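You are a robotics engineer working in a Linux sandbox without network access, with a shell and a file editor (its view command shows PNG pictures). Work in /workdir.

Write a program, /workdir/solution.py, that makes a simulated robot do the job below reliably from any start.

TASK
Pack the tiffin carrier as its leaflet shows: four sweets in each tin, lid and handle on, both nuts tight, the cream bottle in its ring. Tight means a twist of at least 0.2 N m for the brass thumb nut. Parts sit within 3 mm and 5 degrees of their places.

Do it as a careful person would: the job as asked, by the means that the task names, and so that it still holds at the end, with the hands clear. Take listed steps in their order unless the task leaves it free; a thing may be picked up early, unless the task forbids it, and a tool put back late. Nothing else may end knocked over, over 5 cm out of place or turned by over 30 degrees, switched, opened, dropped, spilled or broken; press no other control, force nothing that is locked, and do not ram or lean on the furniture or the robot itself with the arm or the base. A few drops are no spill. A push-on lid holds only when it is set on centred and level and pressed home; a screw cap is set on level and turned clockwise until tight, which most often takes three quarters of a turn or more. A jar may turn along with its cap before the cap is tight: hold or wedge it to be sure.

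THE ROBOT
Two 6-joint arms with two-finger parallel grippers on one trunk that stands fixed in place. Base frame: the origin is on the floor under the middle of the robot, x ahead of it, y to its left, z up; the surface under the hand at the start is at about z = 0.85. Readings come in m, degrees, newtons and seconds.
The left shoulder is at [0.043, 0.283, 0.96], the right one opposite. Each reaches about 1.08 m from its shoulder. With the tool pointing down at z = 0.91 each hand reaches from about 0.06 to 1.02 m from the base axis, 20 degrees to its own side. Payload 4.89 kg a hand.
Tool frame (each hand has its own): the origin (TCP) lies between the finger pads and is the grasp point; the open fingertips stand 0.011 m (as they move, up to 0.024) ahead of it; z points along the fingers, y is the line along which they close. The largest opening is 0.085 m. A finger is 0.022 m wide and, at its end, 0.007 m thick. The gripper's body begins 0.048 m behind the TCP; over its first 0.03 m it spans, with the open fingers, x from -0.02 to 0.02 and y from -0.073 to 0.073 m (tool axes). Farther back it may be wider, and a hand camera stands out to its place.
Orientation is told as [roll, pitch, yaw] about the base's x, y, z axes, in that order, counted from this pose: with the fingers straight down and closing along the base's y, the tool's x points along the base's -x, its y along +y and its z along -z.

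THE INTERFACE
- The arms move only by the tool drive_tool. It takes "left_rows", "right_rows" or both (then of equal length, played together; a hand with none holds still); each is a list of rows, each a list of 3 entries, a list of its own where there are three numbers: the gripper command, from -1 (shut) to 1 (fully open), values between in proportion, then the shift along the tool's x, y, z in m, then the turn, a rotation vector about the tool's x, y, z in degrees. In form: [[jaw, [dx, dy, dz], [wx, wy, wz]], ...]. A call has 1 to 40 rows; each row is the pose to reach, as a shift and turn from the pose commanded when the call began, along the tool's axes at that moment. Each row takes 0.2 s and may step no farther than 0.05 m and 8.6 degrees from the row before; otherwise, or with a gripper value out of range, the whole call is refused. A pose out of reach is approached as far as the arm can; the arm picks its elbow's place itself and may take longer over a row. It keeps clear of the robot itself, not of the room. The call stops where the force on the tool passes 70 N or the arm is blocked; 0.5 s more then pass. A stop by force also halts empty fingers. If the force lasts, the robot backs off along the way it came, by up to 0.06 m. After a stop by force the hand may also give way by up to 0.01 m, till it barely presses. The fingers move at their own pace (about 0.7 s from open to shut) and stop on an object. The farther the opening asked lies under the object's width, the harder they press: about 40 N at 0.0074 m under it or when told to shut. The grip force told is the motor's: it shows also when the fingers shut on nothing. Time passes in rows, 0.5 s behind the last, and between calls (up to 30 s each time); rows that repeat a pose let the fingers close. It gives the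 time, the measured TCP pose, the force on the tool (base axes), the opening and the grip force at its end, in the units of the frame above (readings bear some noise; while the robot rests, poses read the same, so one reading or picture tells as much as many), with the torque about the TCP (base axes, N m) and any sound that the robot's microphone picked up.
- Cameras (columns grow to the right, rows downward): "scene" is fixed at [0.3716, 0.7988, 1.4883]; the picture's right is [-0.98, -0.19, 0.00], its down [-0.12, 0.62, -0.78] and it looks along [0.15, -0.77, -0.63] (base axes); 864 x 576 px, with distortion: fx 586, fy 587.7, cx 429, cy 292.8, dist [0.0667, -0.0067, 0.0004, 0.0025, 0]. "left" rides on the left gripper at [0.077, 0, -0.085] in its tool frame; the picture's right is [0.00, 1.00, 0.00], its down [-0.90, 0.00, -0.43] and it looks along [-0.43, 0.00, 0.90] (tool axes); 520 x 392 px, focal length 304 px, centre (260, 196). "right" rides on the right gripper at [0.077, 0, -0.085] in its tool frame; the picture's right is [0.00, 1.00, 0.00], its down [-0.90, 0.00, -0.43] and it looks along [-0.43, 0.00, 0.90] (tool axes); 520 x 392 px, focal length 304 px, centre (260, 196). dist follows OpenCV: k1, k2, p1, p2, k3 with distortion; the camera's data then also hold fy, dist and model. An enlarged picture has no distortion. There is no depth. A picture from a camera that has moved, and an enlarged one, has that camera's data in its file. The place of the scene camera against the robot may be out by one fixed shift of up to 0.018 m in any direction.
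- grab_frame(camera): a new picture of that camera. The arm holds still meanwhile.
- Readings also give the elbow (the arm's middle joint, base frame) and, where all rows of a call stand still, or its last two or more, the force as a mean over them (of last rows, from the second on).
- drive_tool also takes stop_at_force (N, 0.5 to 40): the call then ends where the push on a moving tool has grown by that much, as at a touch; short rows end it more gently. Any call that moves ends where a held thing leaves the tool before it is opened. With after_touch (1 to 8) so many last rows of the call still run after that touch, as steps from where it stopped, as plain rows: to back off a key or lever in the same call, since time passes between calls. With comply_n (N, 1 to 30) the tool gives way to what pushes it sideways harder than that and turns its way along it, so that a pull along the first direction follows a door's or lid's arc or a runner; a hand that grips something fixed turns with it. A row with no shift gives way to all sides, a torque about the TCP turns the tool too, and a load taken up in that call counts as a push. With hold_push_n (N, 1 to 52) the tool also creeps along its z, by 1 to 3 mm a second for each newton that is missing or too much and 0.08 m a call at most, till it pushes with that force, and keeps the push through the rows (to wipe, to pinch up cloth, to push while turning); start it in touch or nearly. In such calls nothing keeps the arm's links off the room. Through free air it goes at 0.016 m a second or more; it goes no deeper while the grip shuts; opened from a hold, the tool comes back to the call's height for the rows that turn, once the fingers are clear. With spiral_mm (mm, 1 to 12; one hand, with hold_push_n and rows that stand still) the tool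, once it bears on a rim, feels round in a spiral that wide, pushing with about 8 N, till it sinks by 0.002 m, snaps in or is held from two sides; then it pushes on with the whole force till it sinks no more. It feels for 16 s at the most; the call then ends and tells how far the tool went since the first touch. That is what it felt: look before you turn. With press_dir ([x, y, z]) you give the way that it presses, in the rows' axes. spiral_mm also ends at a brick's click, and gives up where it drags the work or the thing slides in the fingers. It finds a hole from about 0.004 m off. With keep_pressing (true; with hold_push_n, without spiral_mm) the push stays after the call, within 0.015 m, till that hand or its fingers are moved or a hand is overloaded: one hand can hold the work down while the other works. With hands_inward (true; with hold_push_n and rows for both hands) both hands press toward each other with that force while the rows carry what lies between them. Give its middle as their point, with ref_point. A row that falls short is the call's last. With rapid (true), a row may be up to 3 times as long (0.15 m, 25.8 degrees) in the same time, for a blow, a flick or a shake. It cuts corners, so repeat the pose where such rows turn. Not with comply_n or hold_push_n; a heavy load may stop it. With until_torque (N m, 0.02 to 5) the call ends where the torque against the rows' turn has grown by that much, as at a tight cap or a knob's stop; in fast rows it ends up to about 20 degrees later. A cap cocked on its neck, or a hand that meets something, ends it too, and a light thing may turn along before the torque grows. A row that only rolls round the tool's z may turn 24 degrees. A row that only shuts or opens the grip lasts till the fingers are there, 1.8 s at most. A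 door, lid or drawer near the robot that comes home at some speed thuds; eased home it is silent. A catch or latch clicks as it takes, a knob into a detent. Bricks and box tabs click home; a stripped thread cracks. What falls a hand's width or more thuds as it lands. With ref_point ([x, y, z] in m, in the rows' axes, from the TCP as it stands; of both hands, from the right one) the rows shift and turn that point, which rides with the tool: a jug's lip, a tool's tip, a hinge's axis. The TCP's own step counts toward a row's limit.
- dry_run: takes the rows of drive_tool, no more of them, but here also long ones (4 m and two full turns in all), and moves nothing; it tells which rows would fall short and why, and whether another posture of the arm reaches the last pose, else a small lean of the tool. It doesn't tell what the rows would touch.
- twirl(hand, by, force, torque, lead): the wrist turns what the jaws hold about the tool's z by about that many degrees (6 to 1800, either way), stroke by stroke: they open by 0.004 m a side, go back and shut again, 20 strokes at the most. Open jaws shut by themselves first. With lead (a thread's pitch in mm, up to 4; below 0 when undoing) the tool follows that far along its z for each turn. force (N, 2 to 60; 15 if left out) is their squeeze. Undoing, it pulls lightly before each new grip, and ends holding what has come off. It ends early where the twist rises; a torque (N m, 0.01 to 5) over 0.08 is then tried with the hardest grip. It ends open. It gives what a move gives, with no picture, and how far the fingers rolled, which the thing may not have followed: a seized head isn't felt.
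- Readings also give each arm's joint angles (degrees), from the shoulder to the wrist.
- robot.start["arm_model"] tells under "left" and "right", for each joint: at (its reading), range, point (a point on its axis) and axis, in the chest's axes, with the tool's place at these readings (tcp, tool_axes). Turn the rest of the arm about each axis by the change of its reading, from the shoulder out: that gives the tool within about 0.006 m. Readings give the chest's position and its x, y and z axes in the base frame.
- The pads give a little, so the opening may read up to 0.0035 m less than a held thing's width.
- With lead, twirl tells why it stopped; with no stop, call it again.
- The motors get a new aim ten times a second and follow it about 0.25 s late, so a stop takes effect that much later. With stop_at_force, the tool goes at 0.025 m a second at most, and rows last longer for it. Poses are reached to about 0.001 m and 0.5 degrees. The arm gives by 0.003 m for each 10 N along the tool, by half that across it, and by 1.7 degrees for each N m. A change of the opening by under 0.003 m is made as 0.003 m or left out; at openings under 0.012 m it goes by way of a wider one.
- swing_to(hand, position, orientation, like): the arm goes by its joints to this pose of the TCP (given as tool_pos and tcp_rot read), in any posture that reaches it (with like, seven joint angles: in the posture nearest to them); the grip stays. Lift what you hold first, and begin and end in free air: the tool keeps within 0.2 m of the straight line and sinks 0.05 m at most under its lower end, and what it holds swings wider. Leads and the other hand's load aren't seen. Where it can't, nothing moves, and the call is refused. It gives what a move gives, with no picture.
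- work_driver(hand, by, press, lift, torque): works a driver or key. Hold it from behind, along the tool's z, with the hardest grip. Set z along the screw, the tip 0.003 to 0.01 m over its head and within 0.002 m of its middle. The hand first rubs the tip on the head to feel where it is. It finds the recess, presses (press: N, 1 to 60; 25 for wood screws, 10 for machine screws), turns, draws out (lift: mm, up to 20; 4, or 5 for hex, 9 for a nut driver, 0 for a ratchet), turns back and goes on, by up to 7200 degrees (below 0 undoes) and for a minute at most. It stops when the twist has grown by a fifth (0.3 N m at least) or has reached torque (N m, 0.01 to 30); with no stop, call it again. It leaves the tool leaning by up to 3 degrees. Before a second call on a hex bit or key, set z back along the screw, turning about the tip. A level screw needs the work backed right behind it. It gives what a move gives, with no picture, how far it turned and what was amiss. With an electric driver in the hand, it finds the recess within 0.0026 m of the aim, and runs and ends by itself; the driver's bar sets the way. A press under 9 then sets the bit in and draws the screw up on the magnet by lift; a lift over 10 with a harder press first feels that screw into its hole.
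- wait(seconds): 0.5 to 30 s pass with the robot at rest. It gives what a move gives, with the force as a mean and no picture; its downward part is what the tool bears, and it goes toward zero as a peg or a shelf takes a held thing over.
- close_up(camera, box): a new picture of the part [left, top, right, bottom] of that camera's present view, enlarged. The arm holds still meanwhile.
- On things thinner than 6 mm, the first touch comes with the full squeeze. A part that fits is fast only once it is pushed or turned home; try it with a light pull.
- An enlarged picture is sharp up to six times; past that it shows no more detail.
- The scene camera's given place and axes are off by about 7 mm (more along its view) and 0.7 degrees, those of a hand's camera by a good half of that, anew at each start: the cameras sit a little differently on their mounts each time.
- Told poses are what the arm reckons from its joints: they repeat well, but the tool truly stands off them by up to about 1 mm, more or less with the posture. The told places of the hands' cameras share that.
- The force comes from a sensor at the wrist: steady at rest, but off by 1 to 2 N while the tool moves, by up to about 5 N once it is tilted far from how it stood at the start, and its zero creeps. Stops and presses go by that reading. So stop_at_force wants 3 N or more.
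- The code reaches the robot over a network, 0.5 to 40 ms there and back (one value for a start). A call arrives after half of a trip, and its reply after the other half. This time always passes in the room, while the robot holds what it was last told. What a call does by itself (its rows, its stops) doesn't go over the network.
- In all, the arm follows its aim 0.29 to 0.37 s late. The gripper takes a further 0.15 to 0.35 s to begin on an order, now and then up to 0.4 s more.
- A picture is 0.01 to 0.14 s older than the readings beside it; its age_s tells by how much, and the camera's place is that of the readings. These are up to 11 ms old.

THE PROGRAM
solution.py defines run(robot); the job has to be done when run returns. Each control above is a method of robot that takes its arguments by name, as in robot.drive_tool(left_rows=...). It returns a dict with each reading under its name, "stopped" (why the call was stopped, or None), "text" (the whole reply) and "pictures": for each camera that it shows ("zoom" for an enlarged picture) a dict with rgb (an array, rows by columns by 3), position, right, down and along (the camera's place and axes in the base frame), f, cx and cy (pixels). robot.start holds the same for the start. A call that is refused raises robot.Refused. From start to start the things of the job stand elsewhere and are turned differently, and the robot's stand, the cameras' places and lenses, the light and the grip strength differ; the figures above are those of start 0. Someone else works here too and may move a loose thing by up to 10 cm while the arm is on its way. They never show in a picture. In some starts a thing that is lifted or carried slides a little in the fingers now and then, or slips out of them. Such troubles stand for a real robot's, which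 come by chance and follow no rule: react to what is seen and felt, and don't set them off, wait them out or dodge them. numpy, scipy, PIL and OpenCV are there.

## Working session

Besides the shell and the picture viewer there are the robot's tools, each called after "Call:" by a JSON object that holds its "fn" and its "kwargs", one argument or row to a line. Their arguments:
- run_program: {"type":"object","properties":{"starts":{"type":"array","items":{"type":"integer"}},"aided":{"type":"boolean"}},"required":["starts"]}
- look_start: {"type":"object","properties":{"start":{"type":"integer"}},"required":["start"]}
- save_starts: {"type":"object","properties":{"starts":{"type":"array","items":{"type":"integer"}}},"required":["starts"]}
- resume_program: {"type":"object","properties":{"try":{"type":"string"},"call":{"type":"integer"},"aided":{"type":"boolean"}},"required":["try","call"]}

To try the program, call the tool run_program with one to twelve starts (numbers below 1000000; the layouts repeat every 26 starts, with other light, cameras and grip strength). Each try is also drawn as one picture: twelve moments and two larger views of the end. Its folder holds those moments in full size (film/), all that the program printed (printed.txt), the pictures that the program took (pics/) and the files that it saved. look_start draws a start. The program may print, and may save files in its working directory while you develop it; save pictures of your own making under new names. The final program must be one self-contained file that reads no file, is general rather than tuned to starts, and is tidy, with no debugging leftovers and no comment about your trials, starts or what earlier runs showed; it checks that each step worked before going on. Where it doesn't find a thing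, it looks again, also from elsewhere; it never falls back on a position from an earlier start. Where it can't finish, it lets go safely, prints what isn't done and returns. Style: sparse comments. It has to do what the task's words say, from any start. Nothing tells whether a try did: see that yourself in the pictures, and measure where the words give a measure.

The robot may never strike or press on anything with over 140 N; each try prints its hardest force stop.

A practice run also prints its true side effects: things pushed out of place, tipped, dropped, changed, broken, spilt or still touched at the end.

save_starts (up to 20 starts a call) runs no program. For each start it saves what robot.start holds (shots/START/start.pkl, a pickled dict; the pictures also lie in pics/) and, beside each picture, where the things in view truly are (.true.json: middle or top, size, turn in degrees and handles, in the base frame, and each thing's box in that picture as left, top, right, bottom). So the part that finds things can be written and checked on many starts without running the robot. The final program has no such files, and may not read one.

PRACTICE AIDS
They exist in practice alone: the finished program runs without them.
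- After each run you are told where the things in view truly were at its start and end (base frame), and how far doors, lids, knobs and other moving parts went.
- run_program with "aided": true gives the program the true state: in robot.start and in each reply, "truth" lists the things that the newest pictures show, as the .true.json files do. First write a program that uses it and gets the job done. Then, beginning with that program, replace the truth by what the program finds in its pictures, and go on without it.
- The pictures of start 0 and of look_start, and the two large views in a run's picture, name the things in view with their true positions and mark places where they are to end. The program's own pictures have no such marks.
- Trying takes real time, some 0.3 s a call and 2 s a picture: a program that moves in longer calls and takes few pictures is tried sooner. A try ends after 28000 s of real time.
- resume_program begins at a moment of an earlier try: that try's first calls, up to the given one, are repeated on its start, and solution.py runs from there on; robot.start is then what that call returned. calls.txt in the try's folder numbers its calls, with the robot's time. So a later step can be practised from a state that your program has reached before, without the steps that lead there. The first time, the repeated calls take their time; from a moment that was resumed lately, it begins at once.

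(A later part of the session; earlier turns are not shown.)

```bash
cd /workdir; cat src/20_vision.py
```

```text
# ---------------------------------------------------------------- pictures

def fingertip(opening):
    return np.interp(opening / MM, [5, 20, 36, 45, 60, 85], [24, 23.8, 22.7, 21.5, 18.9, 10.6]) * MM


def gripper_boxes(opening):
    """The hand as boxes (x0, x1, y0, y1, z0, z1) in the tool frame: first the fingers, then the rest."""
    h, tip = opening / MM / 2, fingertip(opening) / MM
    finger = [(-11, 11, h, h + 7, tip - 38, tip), (-8, 8, h, h + 14, tip - 45, tip - 8),
              (-19.5, 19.5, h + 3, h + 21, tip - 62, tip - 37), (-14, 14, h + 3, h + 36, tip - 62, tip - 41),
              (-14, 14, h + 3, min(60 + h / 3, 74), -90, tip - 60)]
    mirrored = [(a, b, -d, -c, e, f) for a, b, c, d, e, f in finger]
    body = [(-20, 20, -42, 42, -110, -48), (-38, 38, -38, 38, -200, -98), (-55, -29, -17, 17, -118, -82),
            (38, 96, -14, 14, -125, -82)]
    return np.array(finger + mirrored + body) * MM


def corners(boxes):
    return np.array([corner for box in boxes.reshape(-1, 3, 2) for corner in itertools.product(*box)])


class View:
    """A picture from a hand camera, with the camera's mounting error corrected."""

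    def __init__(self, picture, fix, opening):
        u, _, vt = np.linalg.svd(np.column_stack([picture['right'], picture['down'], picture['along']]))
        self.told = Pose(picture['position'], u @ vt)
        self.rgb, self.focal = np.ascontiguousarray(picture['rgb']), picture['f']
        self.centre = vec(picture['cx'], picture['cy']) - 0.5
        self.correct(fix)
        self.cache = {}
        self.clear = np.zeros(self.rgb.shape[:2], np.uint8)
        self.clear[3:-3, 3:-3] = 1
        tool = self.told @ MOUNT.inverse()
        for box in gripper_boxes(opening)[:10]:
            self.hide(tool(corners(box)))

    def hide(self, points):
        outline = cv2.convexHull(np.clip(self.project(points), -9000, 9000).astype(np.int32))
        cv2.fillConvexPoly(self.clear, outline, 0)
        cv2.polylines(self.clear, [outline], True, 0, max(int(2 * MM * self.scale(points.mean(0))), 1))

    def without(self, solids):
        view = copy.copy(self)
        view.clear = self.clear.copy()
        for solid in solids:
            view.hide(solid)
        return view

    def correct(self, fix):
        self.camera = self.told @ correction(fix)

    def project(self, points):
        d = self.camera.local(points)
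        return self.centre + self.focal * d[..., :2] / np.maximum(d[..., 2:], 0.01)

    def scale(self, point):
        """Pixels to the metre at this point."""
        return self.focal / max(self.camera.local(point)[2], 0.01)

    def sample(self, image, pixels, border=cv2.BORDER_CONSTANT):
        flat = pixels.reshape(-1, 2).astype(np.float32)
        padded = np.zeros((-(-len(flat) // 1024) * 1024 or 1024, 2), np.float32)
        padded[:len(flat)] = flat
        values = cv2.remap(image, padded.reshape(-1, 1024, 2), None, cv2.INTER_LINEAR, borderMode=border)
        return values.reshape(len(padded), -1)[:len(flat)].reshape(pixels.shape[:-1] + image.shape[2:])

    def sees(self, points):
        return self.sample(self.clear, self.project(points)) > 0

    def patch(self, point, radius):
        """The part of the picture around a point, at two pixels to the millimetre."""
        zoom, size = 2 / MM / self.scale(point), int(4 * radius / MM)
        shift = size / 2 - zoom * self.project(point)
        warp = np.c_[zoom * np.eye(2), shift]
        part = copy.copy(self)
        smooth = cv2.GaussianBlur(self.rgb, (0, 0), 0.4 / zoom) if zoom < 0.8 else self.rgb
        part.rgb = cv2.warpAffine(smooth, warp, (size, size), flags=cv2.INTER_CUBIC, borderMode=cv2.BORDER_REPLICATE)
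        part.clear = cv2.warpAffine(self.clear, warp, (size, size), flags=cv2.INTER_NEAREST)
        part.focal, part.centre, part.cache = self.focal * zoom, self.centre * zoom + shift, {}
        return part

    def cue(self, name):
        if name not in self.cache:
            rgb = self.rgb.astype(np.float32)
            r, g, b = np.moveaxis(rgb, 2, 0)
            level = rgb.mean(2) + 20
            if name == 'any':
                image = np.dstack([0.7 * np.log(level), (r - g) / level, ((r + g) / 2 - b) / level])
            else:
                image = {'blue': (b - r) / level - 0.5 * np.log(level), 'gold': ((r + g) / 2 - b) / level,
                         'steel': (b - r) / level, 'dark': -np.log(level)}[name][..., None]
            self.cache[name] = image
        return self.cache[name]

    def colours(self):
        """Hue (degrees), saturation and brightness."""
        if 'hsv' not in self.cache:
            self.cache['hsv'] = cv2.cvtColor(cv2.GaussianBlur(self.rgb, (0, 0), 1).astype(np.float32) / 255, cv2.COLOR_RGB2HSV)
        return self.cache['hsv']


def edge_field(image, blur, faint):
    """Edge directions as doubled-angle vectors: of length near one on a crisp edge, zero on plain ground and soft shadows."""
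    def gradient(sigma):
        smooth = cv2.GaussianBlur(image, (0, 0), sigma)
        return np.array([cv2.Sobel(smooth, cv2.CV_32F, *order, scale=blur / 8) for order in ((1, 0), (0, 1))])

    fine, broad = gradient(blur), gradient(4 * blur)
    crisp = np.clip(1.3 - 1.3 * (fine * broad).sum((0, 3)) / ((fine * fine).sum((0, 3)) + 1e-9), 0, 1)
    gx, gy = fine * crisp[..., None]
    xx, yy, xy = (gx * gx).sum(2), (gy * gy).sum(2), (gx * gy).sum(2)
    return np.dstack([yy - xx, -2 * xy]) / (xx + yy + faint ** 2)[..., None]


def doubled(direction):
    x, y = np.moveaxis(unit(direction), -1, 0)
    return np.stack([x * x - y * y, 2 * x * y], -1)


def find_edges(view, pixels, normal, cue, reach):
    """The offset along the normal to the best edge near each pixel, and how strong that edge is."""
    blur = max(1.0, reach / 8)
    margin = int(2 * blur) + 1
    steps = np.arange(-int(reach) - margin, int(reach) + margin + 1)
    sideways = normal[:, ::-1] * [1, -1] * 1.5 * blur
    grid = (pixels[:, None, None] + steps[:, None, None] * normal[:, None, None]
            + vec(-1, 0, 1)[:, None] * sideways[:, None, None])
    slope = np.zeros(grid.shape[:2])
    for k in np.unique(cue):
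        profile = view.sample(view.cue(EDGE_CUES[k]), grid[cue == k], cv2.BORDER_REPLICATE).mean(2)
        fall = -blur * gaussian_filter1d(profile, blur, axis=1, order=1, mode='nearest')
        slope[cue == k] = fall[..., 0] if k else norm(fall)
    peak = (slope >= np.roll(slope, 1, 1)) & (slope >= np.roll(slope, -1, 1)) & (abs(steps) <= reach)
    merit = np.sqrt(np.maximum(slope, 0)) * np.exp(-0.5 * (steps / reach) ** 2) * peak
    best = np.clip(merit.argmax(1), 1, len(steps) - 2)
    before, at, after = (slope[np.arange(len(best)), best + d] for d in (-1, 0, 1))
    offset = steps[best] + np.clip(0.5 * (before - after) / np.minimum(before - 2 * at + after, -1e-9), -1, 1)
    return offset, at * (merit.max(1) > 0)


def observe(shape, pose, view, reach):
    """Pairs the shape's visible edge points with edges of the picture."""
    points, tangent, normal, cue, shown = shape.edges(pose.local(view.camera.p))
    shown = shown & view.sees(pose(points))
    points, tangent, normal, cue = (a[shown] for a in (points, tangent, normal, cue))
    pixels = view.project(pose(points))
    across = unit(view.project(pose(points + 1e-4 * tangent)) - pixels)[:, ::-1] * [1, -1]
    across *= np.where((across * (view.project(pose(points + 1e-4 * normal)) - pixels)).sum(1) < 0, -1, 1)[:, None]
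    offset, strength = find_edges(view, pixels, across, cue, max(reach * view.scale(pose.p), 2.0))
    return points, pixels + offset[:, None] * across, across, strength > 0.012


def misfit(pose, view, points, found, across):
    """Edge errors in metres, and how they change with the pose and with the camera's mounting."""
    world = pose(points)
    d = view.camera.local(world)
    error = ((view.project(world) - found) * across).sum(1) * d[:, 2] / view.focal
    pull = np.column_stack([across, -(across * d[:, :2]).sum(1) / d[:, 2]])
    push = pull @ view.camera.R.T
    return error, np.hstack([push, np.cross(world - pose.p, push), -pull, -np.cross(d, pull)])


def fit(shape, start, views, slack, reaches=(4, 2, 1), axes=np.eye(3), fix=None):
    """Fits a shape to edges in several views. slack: the doubt about start (mm and degrees, in these axes).

    Returns the pose and the share of its edges that were met. A camera correction, if given, is refined in place."""
    size = 6 if fix is None else 12
    doubt = block_diag(axes * slack[:3] * MM, axes * np.radians(slack[3:]), np.eye(3) * 5 * MM, np.eye(3) * 0.012)[:size, :size]
    x = np.zeros(6) if fix is None else np.r_[np.zeros(6), fix]
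    pose, share = start, 0.0
    for reach in np.array(reaches) * MM:
        seen = [observe(shape, pose, view, reach) for view in views]
        good = np.concatenate([s[3] for s in seen])
        if good.sum() < 8:
            return pose, 0.0
        grain = np.concatenate([np.full(len(s[0]), 1 / view.scale(pose.p)) for s, view in zip(seen, views)])
        for _ in range(4):
            error, slope = map(np.concatenate, zip(*(misfit(pose, view, *s[:3]) for s, view in zip(seen, views))))
            width = np.maximum(reach / 4, 0.6 * grain)
            weight = good / (width ** 2 + error ** 2) / 6
            J = slope[:, :size] @ doubt
            x -= doubt @ np.linalg.solve(J.T @ (J * weight[:, None]) + np.eye(size),
                                         J.T @ (weight * error) + np.linalg.solve(doubt, x))
            pose = Pose(start.p + x[:3], Rotation.from_rotvec(x[3:6]).as_matrix() @ start.R)
            if fix is not None:
                fix[:] = x[6:]
                for view in views:
                    view.correct(fix)
        share = np.mean(good & (abs(error) < np.maximum(reach / 2, grain)))
    return pose, share


# ---------------------------------------------------------------- the table from above

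CELL = 2 * MM
GRID = np.stack(np.meshgrid(np.arange(0.16, 1.0, CELL), np.arange(-0.7, 0.7, CELL), [0.0]), -1)[:, :, 0]


def from_above(view, image, z):
    pixels = view.project(GRID + z * UP)
    return view.sample(image, pixels, cv2.BORDER_REPLICATE), view.sample(view.clear, pixels)


def mean_map(maps):
    total = sum(image * clear[..., None] for image, clear in maps)
    return (total / np.maximum(sum(clear for _, clear in maps), 1)[..., None]).astype(np.float32)


class Map:
    """Several views laid over each other at a chosen height."""

    def __init__(self, views):
        self.views, self.levels = views, {}

    def edges(self, z):
        if z not in self.levels:
            maps = [from_above(view, view.cue('any'), z) for view in self.views]
            fields = [(edge_field(image, 0.7, 0.03), cv2.erode(clear, np.ones((5, 5)))) for image, clear in maps]
            self.levels[z] = cv2.GaussianBlur(mean_map(fields), (0, 0), 0.8)
        return self.levels[z]

    def colour(self, test, z):
        maps = [from_above(view, test(view.colours()).astype(np.float32), z) for view in self.views]
        return mean_map([(image[..., None], clear) for image, clear in maps])[..., 0]

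    def match(self, shape, yaws, base=BOARD):
        """For every cell, how well the shape fits there at its best yaw, and that yaw."""
        points, tangent = shape.edges(10 * UP)[:2]
        levels = np.round(points[:, 2] / (8 * MM))
        half = int(norm(points[:, :2]).max() / CELL) + 2
        scores = np.zeros((len(yaws),) + GRID.shape[:2], np.float32)
        for score, yaw in zip(scores, yaws):
            cells = np.round(points @ spin(yaw).T / CELL).astype(int) + half
            for level in np.unique(levels):
                at = levels == level
                field = self.edges(round(base + points[at, 2].mean(), 3))
                kernel = np.zeros((2 * half + 1, 2 * half + 1, 2), np.float32)
                np.add.at(kernel, (cells[at, 1], cells[at, 0]), doubled((tangent[at] @ spin(yaw).T)[:, :2]) / len(points))
                score += sum(cv2.filter2D(field[..., c], -1, kernel[..., c]) for c in (0, 1))
        return scores.max(0), np.array(yaws)[scores.argmax(0)]


def tint(low, high, pale, strong=1.01, dark=0.08):
    """A test for pixels whose hue lies from low to high and whose saturation lies from pale to strong."""
    return lambda hsv: (((hsv[..., 0] - low) % 360 <= high - low) & (hsv[..., 1] >= pale) & (hsv[..., 1] < strong)
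                        & (hsv[..., 2] > dark))


WOOD = tint(20, 48, 0.27, dark=0.2)
BLUE = tint(180, 250, 0.15)
PURPLE = tint(250, 320, 0.25)
GREEN = tint(62, 150, 0.35)
RED = tint(-20, 12, 0.45)
AMBER = tint(22, 56, 0.42)
BRASS = tint(32, 70, 0.72, dark=0.02)
WHITE = tint(0, 360, 0, 0.33, 0.33)
PALE = tint(0, 360, 0, 0.33, 0.15)
GREY = tint(0, 360, 0, 0.4, 0)


def peaks(score, spacing, least):
    """Cells of local best scores, the best first."""
    rows, columns = np.nonzero((score == maximum_filter(score, int(spacing / CELL))) & (score > least))
    return sorted(zip(rows, columns), key=lambda cell: -score[cell])


STANCES = [(turn(heading(yaw) * tilt) @ UP, odds)
           for tilt, step, odds in ((0, 360, 1), (24, 30, 0.65), (48, 30, 0.65), (86, 15, 0.9), (180, 360, 0.6))
           for yaw in range(0, 360, step)]


class Board:
    """The wooden board; its middle and axes are those of pose."""

    def __init__(self, scene):
        wood = (scene.colour(WOOD, BOARD) > 0.4).astype(np.float32)
        size = np.round(2 * BOARD_HALF / CELL).astype(int)
        cover = cv2.boxFilter(wood, -1, (size[0], size[1]), borderType=cv2.BORDER_CONSTANT)
        if cover.max() < 0.35:
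            raise Trouble('the board was not seen')
        start = Pose(GRID[np.unravel_index(cover.argmax(), cover.shape)] + BOARD * UP)
        self.pose, _ = fit(BOARD_EDGE, start, scene.views, (15, 15, 0.01, 0.01, 0.01, 3), (25, 12, 5))

    def inset(self, points):
        """How far inside the board's edge the points lie."""
        return (BOARD_HALF - abs(self.pose.local(points)[..., :2])).min(-1)

    def outward(self, point):
        """The way out over the nearest edge."""
        local = self.pose.local(point)[:2]
        k = np.argmin(BOARD_HALF - abs(local))
        return self.pose.R[:, k] * np.sign(local[k])

    def stances(self, spot):
        """Ways in which a small part may rest near this spot: its axis, the ground's height and how likely that is."""
        inset, out = self.inset(spot), self.outward(spot)
        for ground, possible in ((BOARD, inset > -15 * MM), (TABLE, inset < 15 * MM)):
            for axis, odds in STANCES if possible else ():
                leans_on_edge = ground == TABLE and inset > -32 * MM and unit(axis * LEVEL) @ out > 0.8
                yield axis, ground, max(odds, 0.95 * leans_on_edge)
```

```bash
cd /workdir; cat src/25_parts.py src/30_arm.py
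```

```text
# ---------------------------------------------------------------- parts

def pinch(point, closing, approach, bite, width):
    """The tool pose whose fingertips pass this point by bite when they hold something this wide."""
    return Pose(point + approach * (bite - fingertip(width)), np.column_stack([np.cross(closing, approach), closing, approach]))


class Hold:
    """A way to hold a thing: the tool's pose, the thing's width there and the openings to come in and to grip with."""

    def __init__(self, pose, width, gap, pinched, cost):
        self.pose, self.width, self.cost = pose, width * MM, cost
        self.open, self.shut = (width + gap) * MM, max(width - pinched, 0) * MM


class Kind:
    small = soft = False

    def __init__(self, name, shape, solids):
        self.name, self.shape, self.solids = name, shape, solids
        self.body = np.vstack(solids)
        self.boxes = np.array([np.column_stack([solid.min(0), solid.max(0)]).ravel() for solid in solids])
        self.middle = (self.body.min(0) + self.body.max(0)) / 2
        self.radius = norm(self.body - self.middle).max()


class Layer(Kind):
    """A part that slides down the rods. It comes to rest with its base at seat; its holes begin at eyelet."""

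    def __init__(self, name, shape, solids, seat, eyelet, grips, hue=None):
        super().__init__(name, shape, solids)
        self.seat, self.eyelet, self.grips, self.hue = seat * MM, eyelet * MM, grips, hue

    def holds(self, pose):
        for point, across, bite, width, gap, cost in self.grips:
            for closing in (heading(across), -heading(across)):
                yield Hold(pose @ pinch(vec(*point) * MM, closing, -UP, bite * MM, width * MM), width, gap, 10, cost)


class Small(Kind):
    """A round part with a colour test for each face. Its grips (height, width, bite) are for standing and for lying."""
    small = True

    def __init__(self, name, shape, paints, grips, pinched, steady):
        super().__init__(name, shape, [turned(shape.profile / MM)])
        self.paints, self.grips, self.pinched, self.steady = paints, grips, pinched, steady
        self.soft = shape in (SWEET, PUDDING)

    def squashed(self, direction, width):
        """This kind as it looks between fingers that are this far apart."""
        kind = copy.copy(self)
        if self.soft:
            kind.shape = copy.copy(self.shape)
            kind.shape.strain = np.eye(3) - np.outer(direction, direction) * np.interp(width / MM, [20, 30.5, 32], [0.42, 0.095, 0])
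        return kind

    def holds(self, pose):
        upright, level = pose.tilt < 13, not 13 <= pose.tilt <= 165
        height, width, bite = self.grips[0 if upright else -1]
        point = pose.p + pose.axis * (height * MM - self.shape.height / 2)
        for yaw in range(0, 360, 10) if level else bearing(pose.axis) + vec(90, -90, 75, -75, 105, -105):
            closing = unit(heading(yaw) - (not level) * pose.axis * (pose.axis @ heading(yaw)))
            down = unit(closing * closing[2] - UP)
            for pitch, shallow, gap in itertools.product([0] if upright else range(-45, 46, 5), [0] if upright else [0, 3], (11, 7)):
                approach = turn(closing * pitch) @ down
                askew = np.degrees(np.arccos(np.clip(-approach @ pose.axis, -1, 1)))
                cost = askew / 3 + 60 * abs(closing[2]) + shallow + (11 - gap)
                yield Hold(pinch(point, closing, approach, (bite - shallow) * MM, width * MM), width, gap, self.pinched, cost)


def metal(hsv):
    return GREY(hsv) | WOOD(hsv)


WALL_GRIPS = [(61 * heading(side * (90 + off)) + 48 * UP, side * (90 + off), 21, 3, 22, abs(off) / 3)
              for side in (1, -1) for off in range(-40, 41, 10)]
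TINS = [Layer(f'{colour} tin', TIN, TIN_SOLIDS, 6 + 44 * k, 35, WALL_GRIPS, hue)
        for k, (colour, hue) in enumerate((('green', 88), ('yellow', 44), ('pink', 10)))]
COVER = Layer('lid', LID, LID_SOLIDS, 136.7, 6, [((0, 0, 19.8), off, 8.3, 50, 14, abs(off) / 5) for off in range(-90, 90, 15)])
YOKE = Layer('handle', HANDLE, HANDLE_SOLIDS, 146.2, 0, [((0, 0, 51), 90, 12, 16, 18, 0)])
BASE = Kind('frame', FRAME, FRAME_SOLIDS)
SWEETS = [Small('coconut pudding', PUDDING, [GREEN, GREEN, GREEN, PALE], [(18, 33, 9)], 3.6, 20),
          Small('golden yolk sweet', SWEET, [WHITE, WHITE, AMBER, AMBER], [(18, 33, 9)], 2.8, 20),
          Small('flower dumpling', SWEET, [GREY, metal, PURPLE, PURPLE], [(18, 33, 9)], 2, 20)]
THUMB_NUT = Small('thumb nut', NUT, [BRASS] * 5, [(10, 26.5, 3), (10, 26.5, 7)], 7, 10)
CREAM = Small('cream bottle', BOTTLE, [WHITE, WHITE, WHITE, RED, RED], [(66, 20.5, 5), (40, 30, 9)], 4, 0)
SMALL = SWEETS + [THUMB_NUT, CREAM]


class Thing:
    def __init__(self, kind, pose, score=1.0):
        self.kind, self.pose, self.score = kind, pose, score

    @property
    def middle(self):
        return self.pose(self.kind.middle)

    @property
    def body(self):
        return self.pose(self.kind.body)


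def fit_large(shape, start, views, slack):
    """Fits a large part. Only the lugs tell how a tin or the lid is turned, so they are sought all round."""
    pose, share = fit(shape, start, views, slack, (6, 3, 1.5))
    if shape in (TIN, LID):
        ears, step = (TIN_LUGS, 90) if shape is TIN else (LID_LUGS, 4)
        fits = [fit(ears, pose.spun(yaw), views, (0.3, 0.3, 0.3, 0.2, 0.2, 2), (3, 1)) for yaw in range(0, 180, step)]
        pose = max(fits, key=lambda entry: entry[1])[0]
    return fit(shape, pose, views, (2, 2, 2, 2, 2, 2), (1.5, 0.8)) if share else (pose, share)


def tin_kind(pose, views):
    """Tells the tins apart by the hue of their outer wall."""
    wall, hues = turned([(59, 20), (59, 32)]), [45.0]
    for view in views:
        facing = (unit(pose.local(view.camera.p) - wall) * unit(wall * LEVEL)).sum(1) > 0.35
        hues.extend(view.sample(view.colours(), view.project(pose(wall[facing & view.sees(pose(wall))])))[:, 0])
    return min(TINS, key=lambda kind: abs(np.median(wrap(np.array(hues) - 60)) + 60 - kind.hue))


def likeness(kind, pose, patches, shifts, blur):
    """How much the pictures look like this small part, by edges and colours, for each shift of its pose."""
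    edges, faces = np.zeros((2, len(shifts))), np.zeros((len(kind.paints), 2, len(shifts)))
    for view in patches:
        eye = pose.local(view.camera.p)
        offsets = (view.project(pose.p + shifts) - view.project(pose.p))[:, None]
        points, tangent, _, _, shown = kind.shape.edges(eye)
        pixels = view.project(pose(points[shown]))
        along = doubled(view.project(pose(points[shown] + 1e-4 * tangent[shown])) - pixels)
        if blur not in view.cache:
            field = cv2.GaussianBlur(edge_field(view.cue('any'), 1.0, 0.02), (0, 0), 2 * blur)
            view.cache[blur] = np.dstack([field * view.clear[..., None], view.clear.astype(np.float32)])
        found = view.sample(view.cache[blur], pixels + offsets)
        edges += (found[..., :2] * along).sum((1, 2)), found[..., 2].sum(1) * 0.7 + 15
        for total, test, points, area in zip(faces, kind.paints, *kind.shape.skin(eye)):
            if test not in view.cache:
                view.cache[test] = np.dstack([test(view.colours()) * view.clear, view.clear]).astype(np.float32)
            if area.any():
                pixels = view.project(pose(points[area > 0]))
                total += (area[area > 0] @ view.sample(view.cache[test], pixels + offsets)).T
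    weight = np.sqrt(faces[:, 1]) + 1e-9
    return edges[0] / edges[1] * (faces[:, 0] / weight).sum(0) / weight.sum(0)


def lattice(reach, first=vec(1, 0, 0), second=vec(0, 1, 0)):
    steps = np.arange(-reach, reach + 1e-6, 2 * MM)
    return np.array([a * first + b * second for a in steps for b in steps])


def best_guess(kind, guesses, views, shifts, axes=np.eye(3)):
    """Of the guesses (pose, odds, slack) at a small part, each tried at all shifts, the one that fits the views best."""
    middle = guesses[0][0].p
    patches = [view.patch(middle, kind.radius + abs(shifts).max() + 14 * MM) for view in views]
    if not any((kind.paints[-2](view.colours()) * view.clear).sum() > 20 for view in patches):
        return Thing(kind, guesses[0][0], 0)
    ranked, found = [], []
    for pose, odds, slack in guesses:
        score = likeness(kind, pose, patches, shifts, 1.0)
        ranked.append((odds * score.max(), pose.shifted(shifts[score.argmax()]), odds, slack))
    for _, guess, odds, slack in sorted(ranked, key=lambda entry: -entry[0])[:4]:
        pose, _ = fit(kind.shape, guess, patches, slack, (2.5, 1.5), axes)
        found.append(Thing(kind, pose, odds * likeness(kind, pose, patches, np.zeros((1, 3)), 0.5)[0]))
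    return max(found, key=lambda thing: thing.score)


def identify(spot, views, stances, kinds=SMALL, reach=10 * MM):
    """The small part, and its pose, that best explains what the views show near a spot."""
    found, stances = [], list(stances)
    for kind in kinds:
        guesses = [(Pose([*spot[:2], ground + kind.shape.depth(axis)], turn(lean_of(axis))), odds,
                    (2, 2, 0.7, 0.5, 0.5, 0.5) if odds == 1 else (2, 2, 1.5, 8, 8, 8)) for axis, ground, odds in stances]
        found.append(best_guess(kind, guesses, views, lattice(reach)))
    return max(found, key=lambda thing: thing.score)


# ---------------------------------------------------------------- arms

ROOMY = 15 * MM


def room(boxes, pose, points):
    """The least distance, up to ROOMY, from the points to boxes that ride with pose."""
    local = pose.local(points)
    low, high = boxes[:, ::2], boxes[:, 1::2]
    local = local[((local > low.min(0) - ROOMY) & (local < high.max(0) + ROOMY)).all(1), None]
    return norm(np.maximum(np.maximum(low - local, local - high), 0)).min(initial=ROOMY)


class Arm:
    """One arm with its gripper and camera. load is the thing it holds, posed in the tool frame."""

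    def __init__(self, robot, side):
        self.robot, self.side = robot, side
        self.sign = 1 if side == 'left' else -1
        self.base = vec(*robot.start['chest position']) + robot.start['arm_model'][side]['point'][0]
        self.focal = robot.start['pictures'][side]['f']
        self.home = Pose([0.4, 0.47 * self.sign, 1.15], DOWN)
        self.fix = np.zeros(6)
        self.read(robot.start)
        self.aim = self.pose
        self.opening = 85 * MM
        self.other = self.load = self.hold = self.gripped = self.bias = None

    def read(self, reply):
        def get(name):
            return np.array(reply[f'{self.side}_{name}'], float)
        if f'{self.side}_tool_pos' in reply:
            self.pose = Pose(get('tool_pos'), Rotation.from_euler('xyz', get('tcp_rot'), degrees=True).as_matrix() @ DOWN)
            self.force, self.torque = get('force'), get('ft_torque')
            self.width, self.squeeze = float(get('grip_width')), float(get('finger_force'))
        return reply

    @property
    def parked(self):
        return self.aim.gap(self.home)[0] < 0.02

    def azimuth(self, pose):
        reach = (pose.backed(0.242).p - self.base)[:2]
        return bearing(reach) - np.degrees(np.arcsin(min(0.133 / norm(reach), 1)))

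    def wrist(self, pose):
        """The middles of the two wrist joints and of the forearm's end."""
        across = heading(self.azimuth(pose) + 90)
        outer = pose.backed(0.242).p
        inner = outer - 0.1 * unit(np.cross(pose.axis, across))
        return np.array([outer, inner, inner - 0.133 * across])

    def wrist_turn(self, pose):
        return wrap(yaw_and_lean(pose.R)[0] - self.azimuth(pose))

    def stretch(self, pose):
        """The share of the arm's length that this pose needs."""
        return norm(self.wrist(pose)[2] - self.base) / 0.817

    def reaches(self, pose):
        return (0.3 < self.stretch(pose) < 0.985 and abs(self.wrist_turn(pose)) < 165 and pose.p[0] > 0.27
                and pose.axis @ heading(self.azimuth(pose)) > -0.39 and tilt_of(-pose.axis) < 49)

    def effort(self, pose):
        """How awkward a pose is for this arm."""
        if not self.reaches(pose):
            return np.inf
        return abs(self.wrist_turn(pose)) / 25 + 200 * max(self.stretch(pose) - 0.88, 0) + 60 * max(-self.sign * pose.p[1], 0)

    def manages(self, pose):
        """Has the robot itself check a pose that lies near its body or at the end of its reach."""
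        if min(pose.p[0], *self.wrist(pose)[:, 0]) > 0.33 and self.stretch(pose) < 0.96 or not self.other.parked:
            return True
        poses = self.path([self.lowered_to_reach(pose.raised(0.1), pose.p[2])], 0.1)[::-3][::-1] + [pose]
        short = re.search(r'fall short: row ([\d, ]+)', self.robot.dry_run(**self.rows(poses))['text'])
        return not short or int(re.findall(r'\d+', short[1])[-1]) < len(poses) - 1

    def lowered_to_reach(self, pose, lowest):
        while self.stretch(pose) > 0.98 and pose.p[2] > lowest:
            pose = pose.at_height(max(pose.p[2] - 3 * MM, lowest))
        return pose

    def clearance(self, pose, opening, obstacles, load=None):
        wrist = min(norm(obstacles - joint).min() for joint in self.wrist(pose)) - 0.065
        return min(wrist, room(gripper_boxes(opening), pose, obstacles),
                   room(load.kind.boxes, pose @ load.pose, obstacles) if load else ROOMY)

    def droop(self, pose):
        """How far the hand and its load hang below the TCP."""
        points = np.vstack([corners(gripper_boxes(0))] + ([self.load.body] if self.load else []))
        return pose.p[2] - pose(points)[:, 2].min()

    def vantage(self, target, eye, lowest, yaw=0, aside=(0, 0)):
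        """A tool pose whose camera looks at the target from eye, or from as near to it as the arm reaches."""
        sight = unit(tool_axes(yaw) @ CAMERA_AXES @ vec(*aside, 1))
        for back in np.arange(0, 0.5, 0.01):
            point = eye + back * unit((vec(0.4, self.base[1], 0) - eye) * LEVEL)
            point[2] = max(eye[2] - back, min(eye[2], lowest + 0.09))
            R = turn_onto(sight, unit(target - point)) @ tool_axes(yaw)
            pose = Pose(point - R @ CAMERA_AT, R)
            pose = pose.at_height(max(pose.p[2], lowest))
            if self.reaches(pose):
                return pose
        return None

    def path(self, goals, step, start=None):
        """Poses through the goals; the tool turns the way round that the wrist allows."""
        poses, a = [], start or self.aim
        for b in goals:
            ends = [np.r_[q.p, self.azimuth(q) + self.wrist_turn(q), yaw_and_lean(q.R)[1]] for q in (a, b)]
            way = ends[1] - ends[0]
            count = int(max(norm(way[:3]) / step, np.hypot(way[3], norm(way[4:])) / 7.5)) + 1
            for s in ends[0] + np.arange(1, count + 1)[:, None] / count * way:
                poses.append(Pose(s[:3], tool_axes(s[3], s[4:])))
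            a = b
        return poses

    def track(self, goal, share):
        """Rows count from the commanded pose, which is not told: follow it, and let the readings pull on it."""
        distance, angle = goal.gap(self.pose)
        share = 1 if distance > 8 * MM or angle > 3 else share
        self.aim = Pose(goal.p + share * (self.pose.p - goal.p),
                        goal.R @ turn(share * turn_vector(goal.R.T @ self.pose.R)))

    def rows(self, poses):
        jaw, rows, last = float(np.clip(self.opening / 0.0425 - 1, -1, 1)), [], np.zeros(3)
        for pose in poses:
            short = turn_vector(self.aim.R.T @ pose.R)
            last = min(short, short - 360 * unit(short), key=lambda way: norm(way - last))
            rows.append([jaw, self.aim.local(pose.p).tolist(), last.tolist()])
        return {self.side + '_rows': rows}

    def play(self, poses, free=True, **options):
        """Drives through the poses. Returns why the motion was stopped, or None."""
        while poses:
            batch = list(itertools.takewhile(lambda q: self.aim.gap(q)[1] < 170, poses[:40]))
            reply = self.read(self.robot.drive_tool(**self.rows(batch), **options))
            if reply['stopped']:
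                self.aim = self.pose
                return reply['stopped']
            self.track(batch[-1], 0.3 * free)
            poses = poses[len(batch):]
            if poses and batch[-1].gap(self.aim)[0] > 8 * MM:
                return 'out of reach'
        return None

    def move(self, *goals, step=0.045):
        stopped = self.play(self.path(goals + goals[-1:], step))
        distance, angle = goals[-1].gap(self.pose)
        if stopped or distance > 6 * MM or angle > 3:
            raise Trouble(f'the {self.side} arm did not arrive ({stopped or "out of reach"})')

    def touch(self, goal, force=3, step=4 * MM):
        """Moves gently towards the goal. Returns whether something was met on the way."""
        return bool(self.play(self.path([goal], step), stop_at_force=force))

    def grip(self, opening):
        self.opening = opening
        for _ in range(3):
            if not self.play([self.aim] * 3, free=False):
                break

    def twirl(self, angle, torque):
        """Screws down what lies between the jaws. Returns how far they turned, and whether they met the torque."""
        rolled, stopped = 0, None
        for _ in range(4):
            if angle - rolled > 20 and not stopped:
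                reply = self.read(self.robot.twirl(hand=self.side, by=angle - rolled, force=15, torque=torque, lead=PITCH / MM))
                rolled, stopped = rolled + abs(reply.get('fingers rolled', 0)), reply['stopped']
        self.aim, self.opening = self.pose, max(self.width, 39 * MM)
        return rolled, 'torque asked' in (stopped or '')

    def empty(self):
        """Whether the fingers have plainly shut on nothing; a soft load is too yielding to tell."""
        return not self.load.kind.soft and self.width < self.opening + 0.8 * MM

    def look(self, box=None):
        if box is None:
            picture = self.robot.grab_frame(camera=self.side)['pictures'][self.side]
        else:
            picture = self.robot.close_up(camera=self.side, box=[int(round(v)) for v in box])['pictures']['zoom']
        return View(picture, self.fix, self.width)

    def look_at(self, point, radius, past_load=True):
        """An enlarged picture of what lies within radius of the point."""
        d = (self.pose @ MOUNT @ correction(self.fix)).local(point)
        half = PICTURE / 2 * np.clip(radius / max(d[2], 0.01) * self.focal / (PICTURE[1] / 2), 1 / 6, 1)
        middle = np.clip(PICTURE / 2 + self.focal * d[:2] / max(d[2], 0.01), half, PICTURE - half)
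        view = self.look(np.r_[middle - half, middle + half])
        return view.without(map(self.pose @ self.load.pose, self.load.kind.solids)) if self.load and past_load else view

    def take(self, kind, pose, hold, tighter):
        self.hold, self.load = hold, Thing(kind, self.pose.inverse() @ pose)
        self.grip(max(hold.shut - tighter, 0))
        if kind.small:
            self.load.pose.p[1] = 0
            self.gripped = self.load.pose
            self.bias = self.load_seen()[0].p - self.gripped.p

    def load_seen(self):
        """The load's pose in the tool frame as a new picture shows it, and whether it shows there clearly."""
        kind, tool = self.load.kind, self.pose.R
        pose = self.pose @ (self.gripped if kind.small else self.load.pose)
        view = self.look_at(pose(kind.middle), kind.radius + 10 * MM, past_load=False)
        if kind.small:
            slides = np.outer(np.arange(-4, 11, 2) * MM, tool[:, 2])
            found = best_guess(kind.squashed(tool[:, 1] @ pose.R, self.width), [(pose, 1, (0.4, 0.6, 3, 0.1, 0.1, 0.1))],
                               [view], slides, tool)
            return self.pose.inverse() @ found.pose, found.score > 0.15
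        grip = self.pose(UP * 15 * MM)
        starts = [Pose(grip + R @ (pose.p - grip), R @ pose.R) for R in (turn(tool[:, 1] * pitch) for pitch in (0, -6, 6))]
        fits = [fit(kind.shape, start, [view], (3, 2, 3, 3, 3, 3), (6, 3, 1.5, 0.8), tool) for start in starts]
        pose, share = max(fits, key=lambda entry: entry[1])
        return self.pose.inverse() @ pose, share > 0.4

    def regard_load(self):
        """Measures how the load sits in the fingers now."""
        pose, clear = self.load_seen()
        if self.empty() or not clear:
            raise Trouble(f'the {self.load.kind.name} has slipped')
        self.load.pose = Pose(pose.p - self.bias, self.gripped.R) if self.load.kind.small else pose
```

```bash
cd /workdir; cat src/40_cell.py
```

```text
# ---------------------------------------------------------------- the work place

def surroundings():
    """Keep-out points in the board's frame: its edge, the leaning leaflet and the clutter at both ends."""
    wall = block((0, 0), (-600, 600), (0, 280), step=10)
    wall[:, 0] = 218 * MM + (wall[:, 2] + 8 * MM) * np.tan(np.radians(30))
    edge = [block((x, x), (-400, 400), (0, 0)) for x in (165, -165)] + [block((-165, 165), (y, y), (0, 0)) for y in (400, -400)]
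    ends = [block((0, 250), (515, 515), (0, 130), step=10), block((90, 240), (-530, -422), (18, 18), step=10),
            block((245, 245), (-540, -290), (0, 120), step=10)]
    return np.unique(np.vstack([wall] + edge + ends), axis=0)


def cheapest(options, penalty, allowed=lambda option: True):
    """The allowed (cost, option) that is cheapest once its penalty is added."""
    best = np.inf, None
    for cost, option in sorted(options, key=lambda entry: entry[0]):
        if cost >= best[0]:
            break
        total = cost + penalty(option)
        if total < best[0] and allowed(option):
            best = total, option
    return best


class Carrier:
    """The frame with what has been packed so far; those things are posed in the frame's own axes."""

    def __init__(self):
        self.pose = None
        self.layers = [Thing(BASE, Pose([0, 0, 0]))]
        self.sweets, self.nuts, self.tight, self.bottle = {}, {}, False, None

    @property
    def top(self):
        return self.layers[-1]

    @property
    def top_pose(self):
        return self.pose @ self.top.pose

    @property
    def height(self):
        return BOARD + max(ROD_TOP, self.top.body[:, 2].max())

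    @property
    def free_slots(self):
        return [slot for slot in SLOTS if slot not in self.sweets] if self.top.kind in TINS else []

    @property
    def body(self):
        fitted = [thing.body for thing in self.layers + list(self.nuts.values()) + [self.bottle] if thing]
        return self.pose(np.vstack(fitted + [self.top.pose(thing.body) for thing in self.sweets.values()]))

    @property
    def bare_rods(self):
        return [side for side in (1, -1) if side not in self.nuts]

    def outline(self):
        if self.top.kind in TINS:
            return tin_outline(self.free_slots)
        return HANDLE_ON_LID if self.top.kind is YOKE else self.top.kind.shape

    def carries(self, thing):
        return norm(self.pose.local(thing.middle)[:2]) < 70 * MM

    def follow(self, top):
        """Places the frame under its top layer, which was seen at this pose."""
        frame = top @ self.top.pose.inverse()
        self.pose = Pose([*(top.p - frame.R @ (self.top.pose.p * LEVEL))[:2], BOARD], spin(frame.yaw))

    def measure(self, views, slack=(3, 3, 1, 0.3, 0.3, 2), least=0.4):
        """Fits the top layer and then the rods."""
        views = [view.without(self.pose(nut.body) for nut in self.nuts.values()) for view in views]
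        top, share = fit(self.outline(), self.top_pose, views, slack, (5, 2.5, 1.2))
        if share < least:
            raise Trouble('the carrier is not where it was')
        self.follow(top)
        if self.bare_rods:
            rods = rods_outline(np.clip(self.top.body[:, 2].max() / MM + 2, 120, 166), self.bare_rods)
            self.pose, _ = fit(rods, self.pose, views, (0.8, 0.8, 0.3, 0.01, 0.01, 0.5), (2.5, 1.2))
        if self.top.kind is not BASE:
            self.top.pose = self.pose.inverse() @ top


class Cell:
    """Knows where things are, and moves the arms among them."""

    def __init__(self, robot):
        self.arms = [Arm(robot, 'left'), Arm(robot, 'right')]
        self.arms[0].other, self.arms[1].other = self.arms[::-1]
        self.carrier, self.loose, self.board, self.surveys = Carrier(), [], None, 0

    def obstacles(self, near, radius=0.4, without=None):
        if self.board is None:
            return vec(0, 0, 0)[None]
        groups = [self.board.pose(SURROUNDINGS)] + [thing.body for thing in self.loose if thing is not without]
        points = np.vstack(groups + ([self.carrier.body] if self.carrier.pose else []))
        return points[norm((points - near)[:, :2]) < radius]

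    def route(self, arm, goal, pull):
        """Up, across and down, drawn in towards the arm's base by pull; lower where the arm would not reach."""
        ends = arm.aim, goal
        height = self.carrier.height + 14 * MM + max(map(arm.droop, ends))
        inward = [q.shifted(pull * unit((arm.base - q.p) * LEVEL)) for q in ends if pull]
        high = [q.at_height(max(q.p[2], height)) for q in (arm.aim, *inward, goal)]
        return [arm.lowered_to_reach(q, min(q.p[2] for q in ends)) for q in high[:1] + arm.path(high[1:], 0.04, high[0])]

    def park(self, arm):
        if not arm.parked:
            self.travel(arm, arm.home)

    def go(self, arm, goal, opening=None):
        self.park(arm.other)
        if opening is not None:
            arm.opening = opening
        self.travel(arm, goal)

    def travel(self, arm, goal):
        obstacles = self.obstacles((arm.aim.p + goal.p) / 2, norm(goal.p - arm.aim.p) / 2 + 0.5)

        def tightness(route):
            least = min(arm.clearance(q, max(arm.width, arm.opening), obstacles, arm.load) for q in route[1:-1] or route)
            return 1 / least - 1 / ROOMY if least > 2.5 * MM else np.inf

        _, route = cheapest([(200 * pull, self.route(arm, goal, pull)) for pull in (0, 0.06, 0.12, 0.2)], tightness)
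        if route is None:
            raise Trouble('there is no free way')
        up = route[:1] * 2 if route[0].p[2] > arm.aim.p[2] + MM else []
        over = route[-1:] * 2 if route[-1].p[2] > goal.p[2] + MM else []
        arm.move(*up, *route[1:-1], *over, goal)

    def view_from(self, arm, target, eye, **options):
        """Takes the camera to eye, or as near as it gets. Returns whether it came there."""
        pose = arm.vantage(target, eye, self.carrier.height + 40 * MM, **options)
        self.park(arm.other)
        if pose is None or not arm.manages(pose):
            return False
        try:
            self.go(arm, pose, None if arm.load else 85 * MM)
        except Trouble:
            return False
        return True

    def circle_round(self, arm, target, radius, count=3, without=None):
        """Enlarged views of the target from several sides where nothing stands in the way."""
        obstacles, views = self.obstacles(target, 0.25, without) - target, []
        height = max(self.carrier.height + 0.12 - target[2], 0.2)
        eyes = [vec(-back, side, height) for back, side in ((0.1, 0.1), (0.03, 0), (0.1, -0.1), (0.02, 0.13), (0.02, -0.13), (0.16, 0))]

        def hidden(eye):
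            along = obstacles @ unit(eye)
            return np.sum((along > 20 * MM) & (norm(np.cross(obstacles, unit(eye))) < 15 * MM)) > 40

        chosen = sorted(eyes, key=hidden)[:count]
        for eye in sorted(chosen, key=lambda eye: eye[1] * np.sign(target[1] - arm.aim.p[1])):
            if self.view_from(arm, target, target + eye):
                views.append(arm.look_at(target, radius))
        if not views:
            raise Trouble('a view is out of reach')
        return views

    def prepare(self):
        """Finds the board, and corrects each hand camera's mounting by looking at a tin from all round."""
        views = []
        for arm in self.arms:
            arm.move(arm.vantage(vec(0.54, 0.24 * arm.sign, BOARD), vec(0.42, 0.24 * arm.sign, 1.40), 1.2))
            views.append(arm.look())
        scene = Map(views)
        self.board = Board(scene)
        score, yaws = scene.match(TIN, range(0, 180, 10))
        cells = peaks(score * (self.board.inset(GRID) > -0.1), 0.1, 0.2)[:3]
        tins = [Pose(GRID[cell] + BOARD * UP, spin(yaws[cell])) for cell in cells]
        for arm in self.arms:
            if not any(self.calibrate(arm, tin) for tin in sorted(tins, key=lambda tin: norm(tin.p - self.board.pose(vec(0, 0.2 * arm.sign, 0))))):
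                raise Trouble('no tin was seen')

    def calibrate(self, arm, tin):
        target, views = tin.p + 0.03 * UP, []
        for yaw, back, height, aside in ((0, 0.08, 0.40, (-0.4 * arm.sign, -0.25)), (-75, 0.06, 0.31, (0, 0)),
                                         (-60, 0.13, 0.27, (-0.3, -0.2)), (0, 0.05, 0.28, (0, 0)), (0, 0.24, 0.25, (0, 0)),
                                         (60, 0.13, 0.27, (0.3, -0.2)), (75, 0.06, 0.31, (0, 0))):
            if self.view_from(arm, target, target - back * heading(yaw) + height * UP, yaw=yaw, aside=aside):
                views.append(arm.look_at(target, 0.085))
        arm.fix[:] = 0
        tin, _ = fit(Outline(TIN_RIM), tin, views, (10, 10, 3, 2, 2, 0.01), (12, 6, 3), fix=arm.fix)
        return fit(TIN, tin, views, (3, 3, 3, 2, 2, 10), (4, 2, 1, 0.6), fix=arm.fix)[1] > 0.7

    def survey(self):
        """Looks over the whole board, each time from somewhere else, and lists what lies about."""
        views, tiles = [], []
        dx, dy = ((0, 0), (-0.03, 0.06), (0.02, -0.05))[self.surveys % 3]
        self.surveys += 1
        for arm in sorted(self.arms, key=lambda arm: arm.parked):
            for back, ahead, side in ((-0.16, -0.07, 0.08), (0.05, 0.11, 0.08), (0.05, 0.11, 0.36), (-0.16, -0.07, 0.36)):
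                y = (side + dy) * arm.sign
                if self.view_from(arm, self.board.pose(vec(ahead, y, 0)), self.board.pose(vec(back + dx, y, 0.38))):
                    views.append(arm.look())
                    tiles += [arm.look((x, y, x + 200, y + 151)) for x in (0, 160, 320) for y in (0, 120, 240)]
        scene = Map(views)
        self.board, self.loose = Board(scene), []
        free = (self.board.inset(GRID) > -0.12) & (abs(self.board.pose.local(GRID)[..., 0]) < 0.235)
        self.find_large(scene, tiles, free)
        self.find_small(scene, tiles, free)

    def find_large(self, scene, tiles, free):
        def find(shape, yaws, area, base=BOARD):
            score, yaw = scene.match(shape, yaws, base)
            cell = np.unravel_index((score * area).argmax(), area.shape)
            if score[cell] < 0.3:
                return None
            pose = Pose(GRID[cell] + base * UP, spin(yaw[cell]))
            views = [view for view in tiles if view.sees(pose(shape.table[:, :3])).mean() > 0.4]
            pose, share = fit_large(shape, pose, views or scene.views, (4, 4, 3, 3, 3, 5))
            return pose if share > 0.35 else None

        def claim(body):
            outline = cv2.convexHull(np.round((body[:, :2] - GRID[0, 0, :2]) / CELL).astype(np.int32))
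            free[cv2.dilate(cv2.fillConvexPoly(np.zeros(free.shape, np.uint8), outline, 1), np.ones((5, 5))) > 0] = False

        carrier = self.carrier
        if carrier.top.kind is not BASE:
            top = carrier.top_pose
            near = norm((GRID - top.p) * LEVEL) < 0.13
            carrier.follow(find(carrier.outline(), top.yaw + np.arange(-30, 31, 5), near, top.p[2]) or top)
            claim(carrier.pose(FRAME_SOLIDS[0]))
        for kind in (TINS + [COVER, YOKE])[len(carrier.layers) - 1:]:
            if kind is YOKE and carrier.top.kind is BASE:
                frame = find(FRAME, range(45, 136, 5), free)
                if not frame:
                    raise Trouble('the frame was not seen')
                carrier.follow(frame)
                claim(frame(FRAME_SOLIDS[0]))
            pose = find(kind.shape, range(0, 180, 4 if kind is YOKE else 10), free)
            if pose:
                self.loose.append(Thing(tin_kind(pose, scene.views) if kind in TINS else kind, pose))
                for solid in kind.solids:
                    claim(pose(solid))
        for solid in FRAME_SOLIDS:
            claim(carrier.pose(solid))

    def find_small(self, scene, tiles, free):
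        for cell in peaks(scene.match(ROUND, [0])[0] * free, 0.045, 0.04)[:28]:
            spot = GRID[cell] + (BOARD + 12 * MM) * UP
            views = [view for view in tiles if view.sees(spot + lattice(2 * MM)[::2] * 7).all()]
            views.sort(key=lambda view: norm(view.camera.p - spot))
            thing = identify(spot, views[:6], self.board.stances(spot)) if views else None
            if thing and thing.score > 0.12 and all(norm(thing.middle - other.middle) > 20 * MM for other in self.loose):
                self.loose.append(thing)


SURROUNDINGS = surroundings()
```

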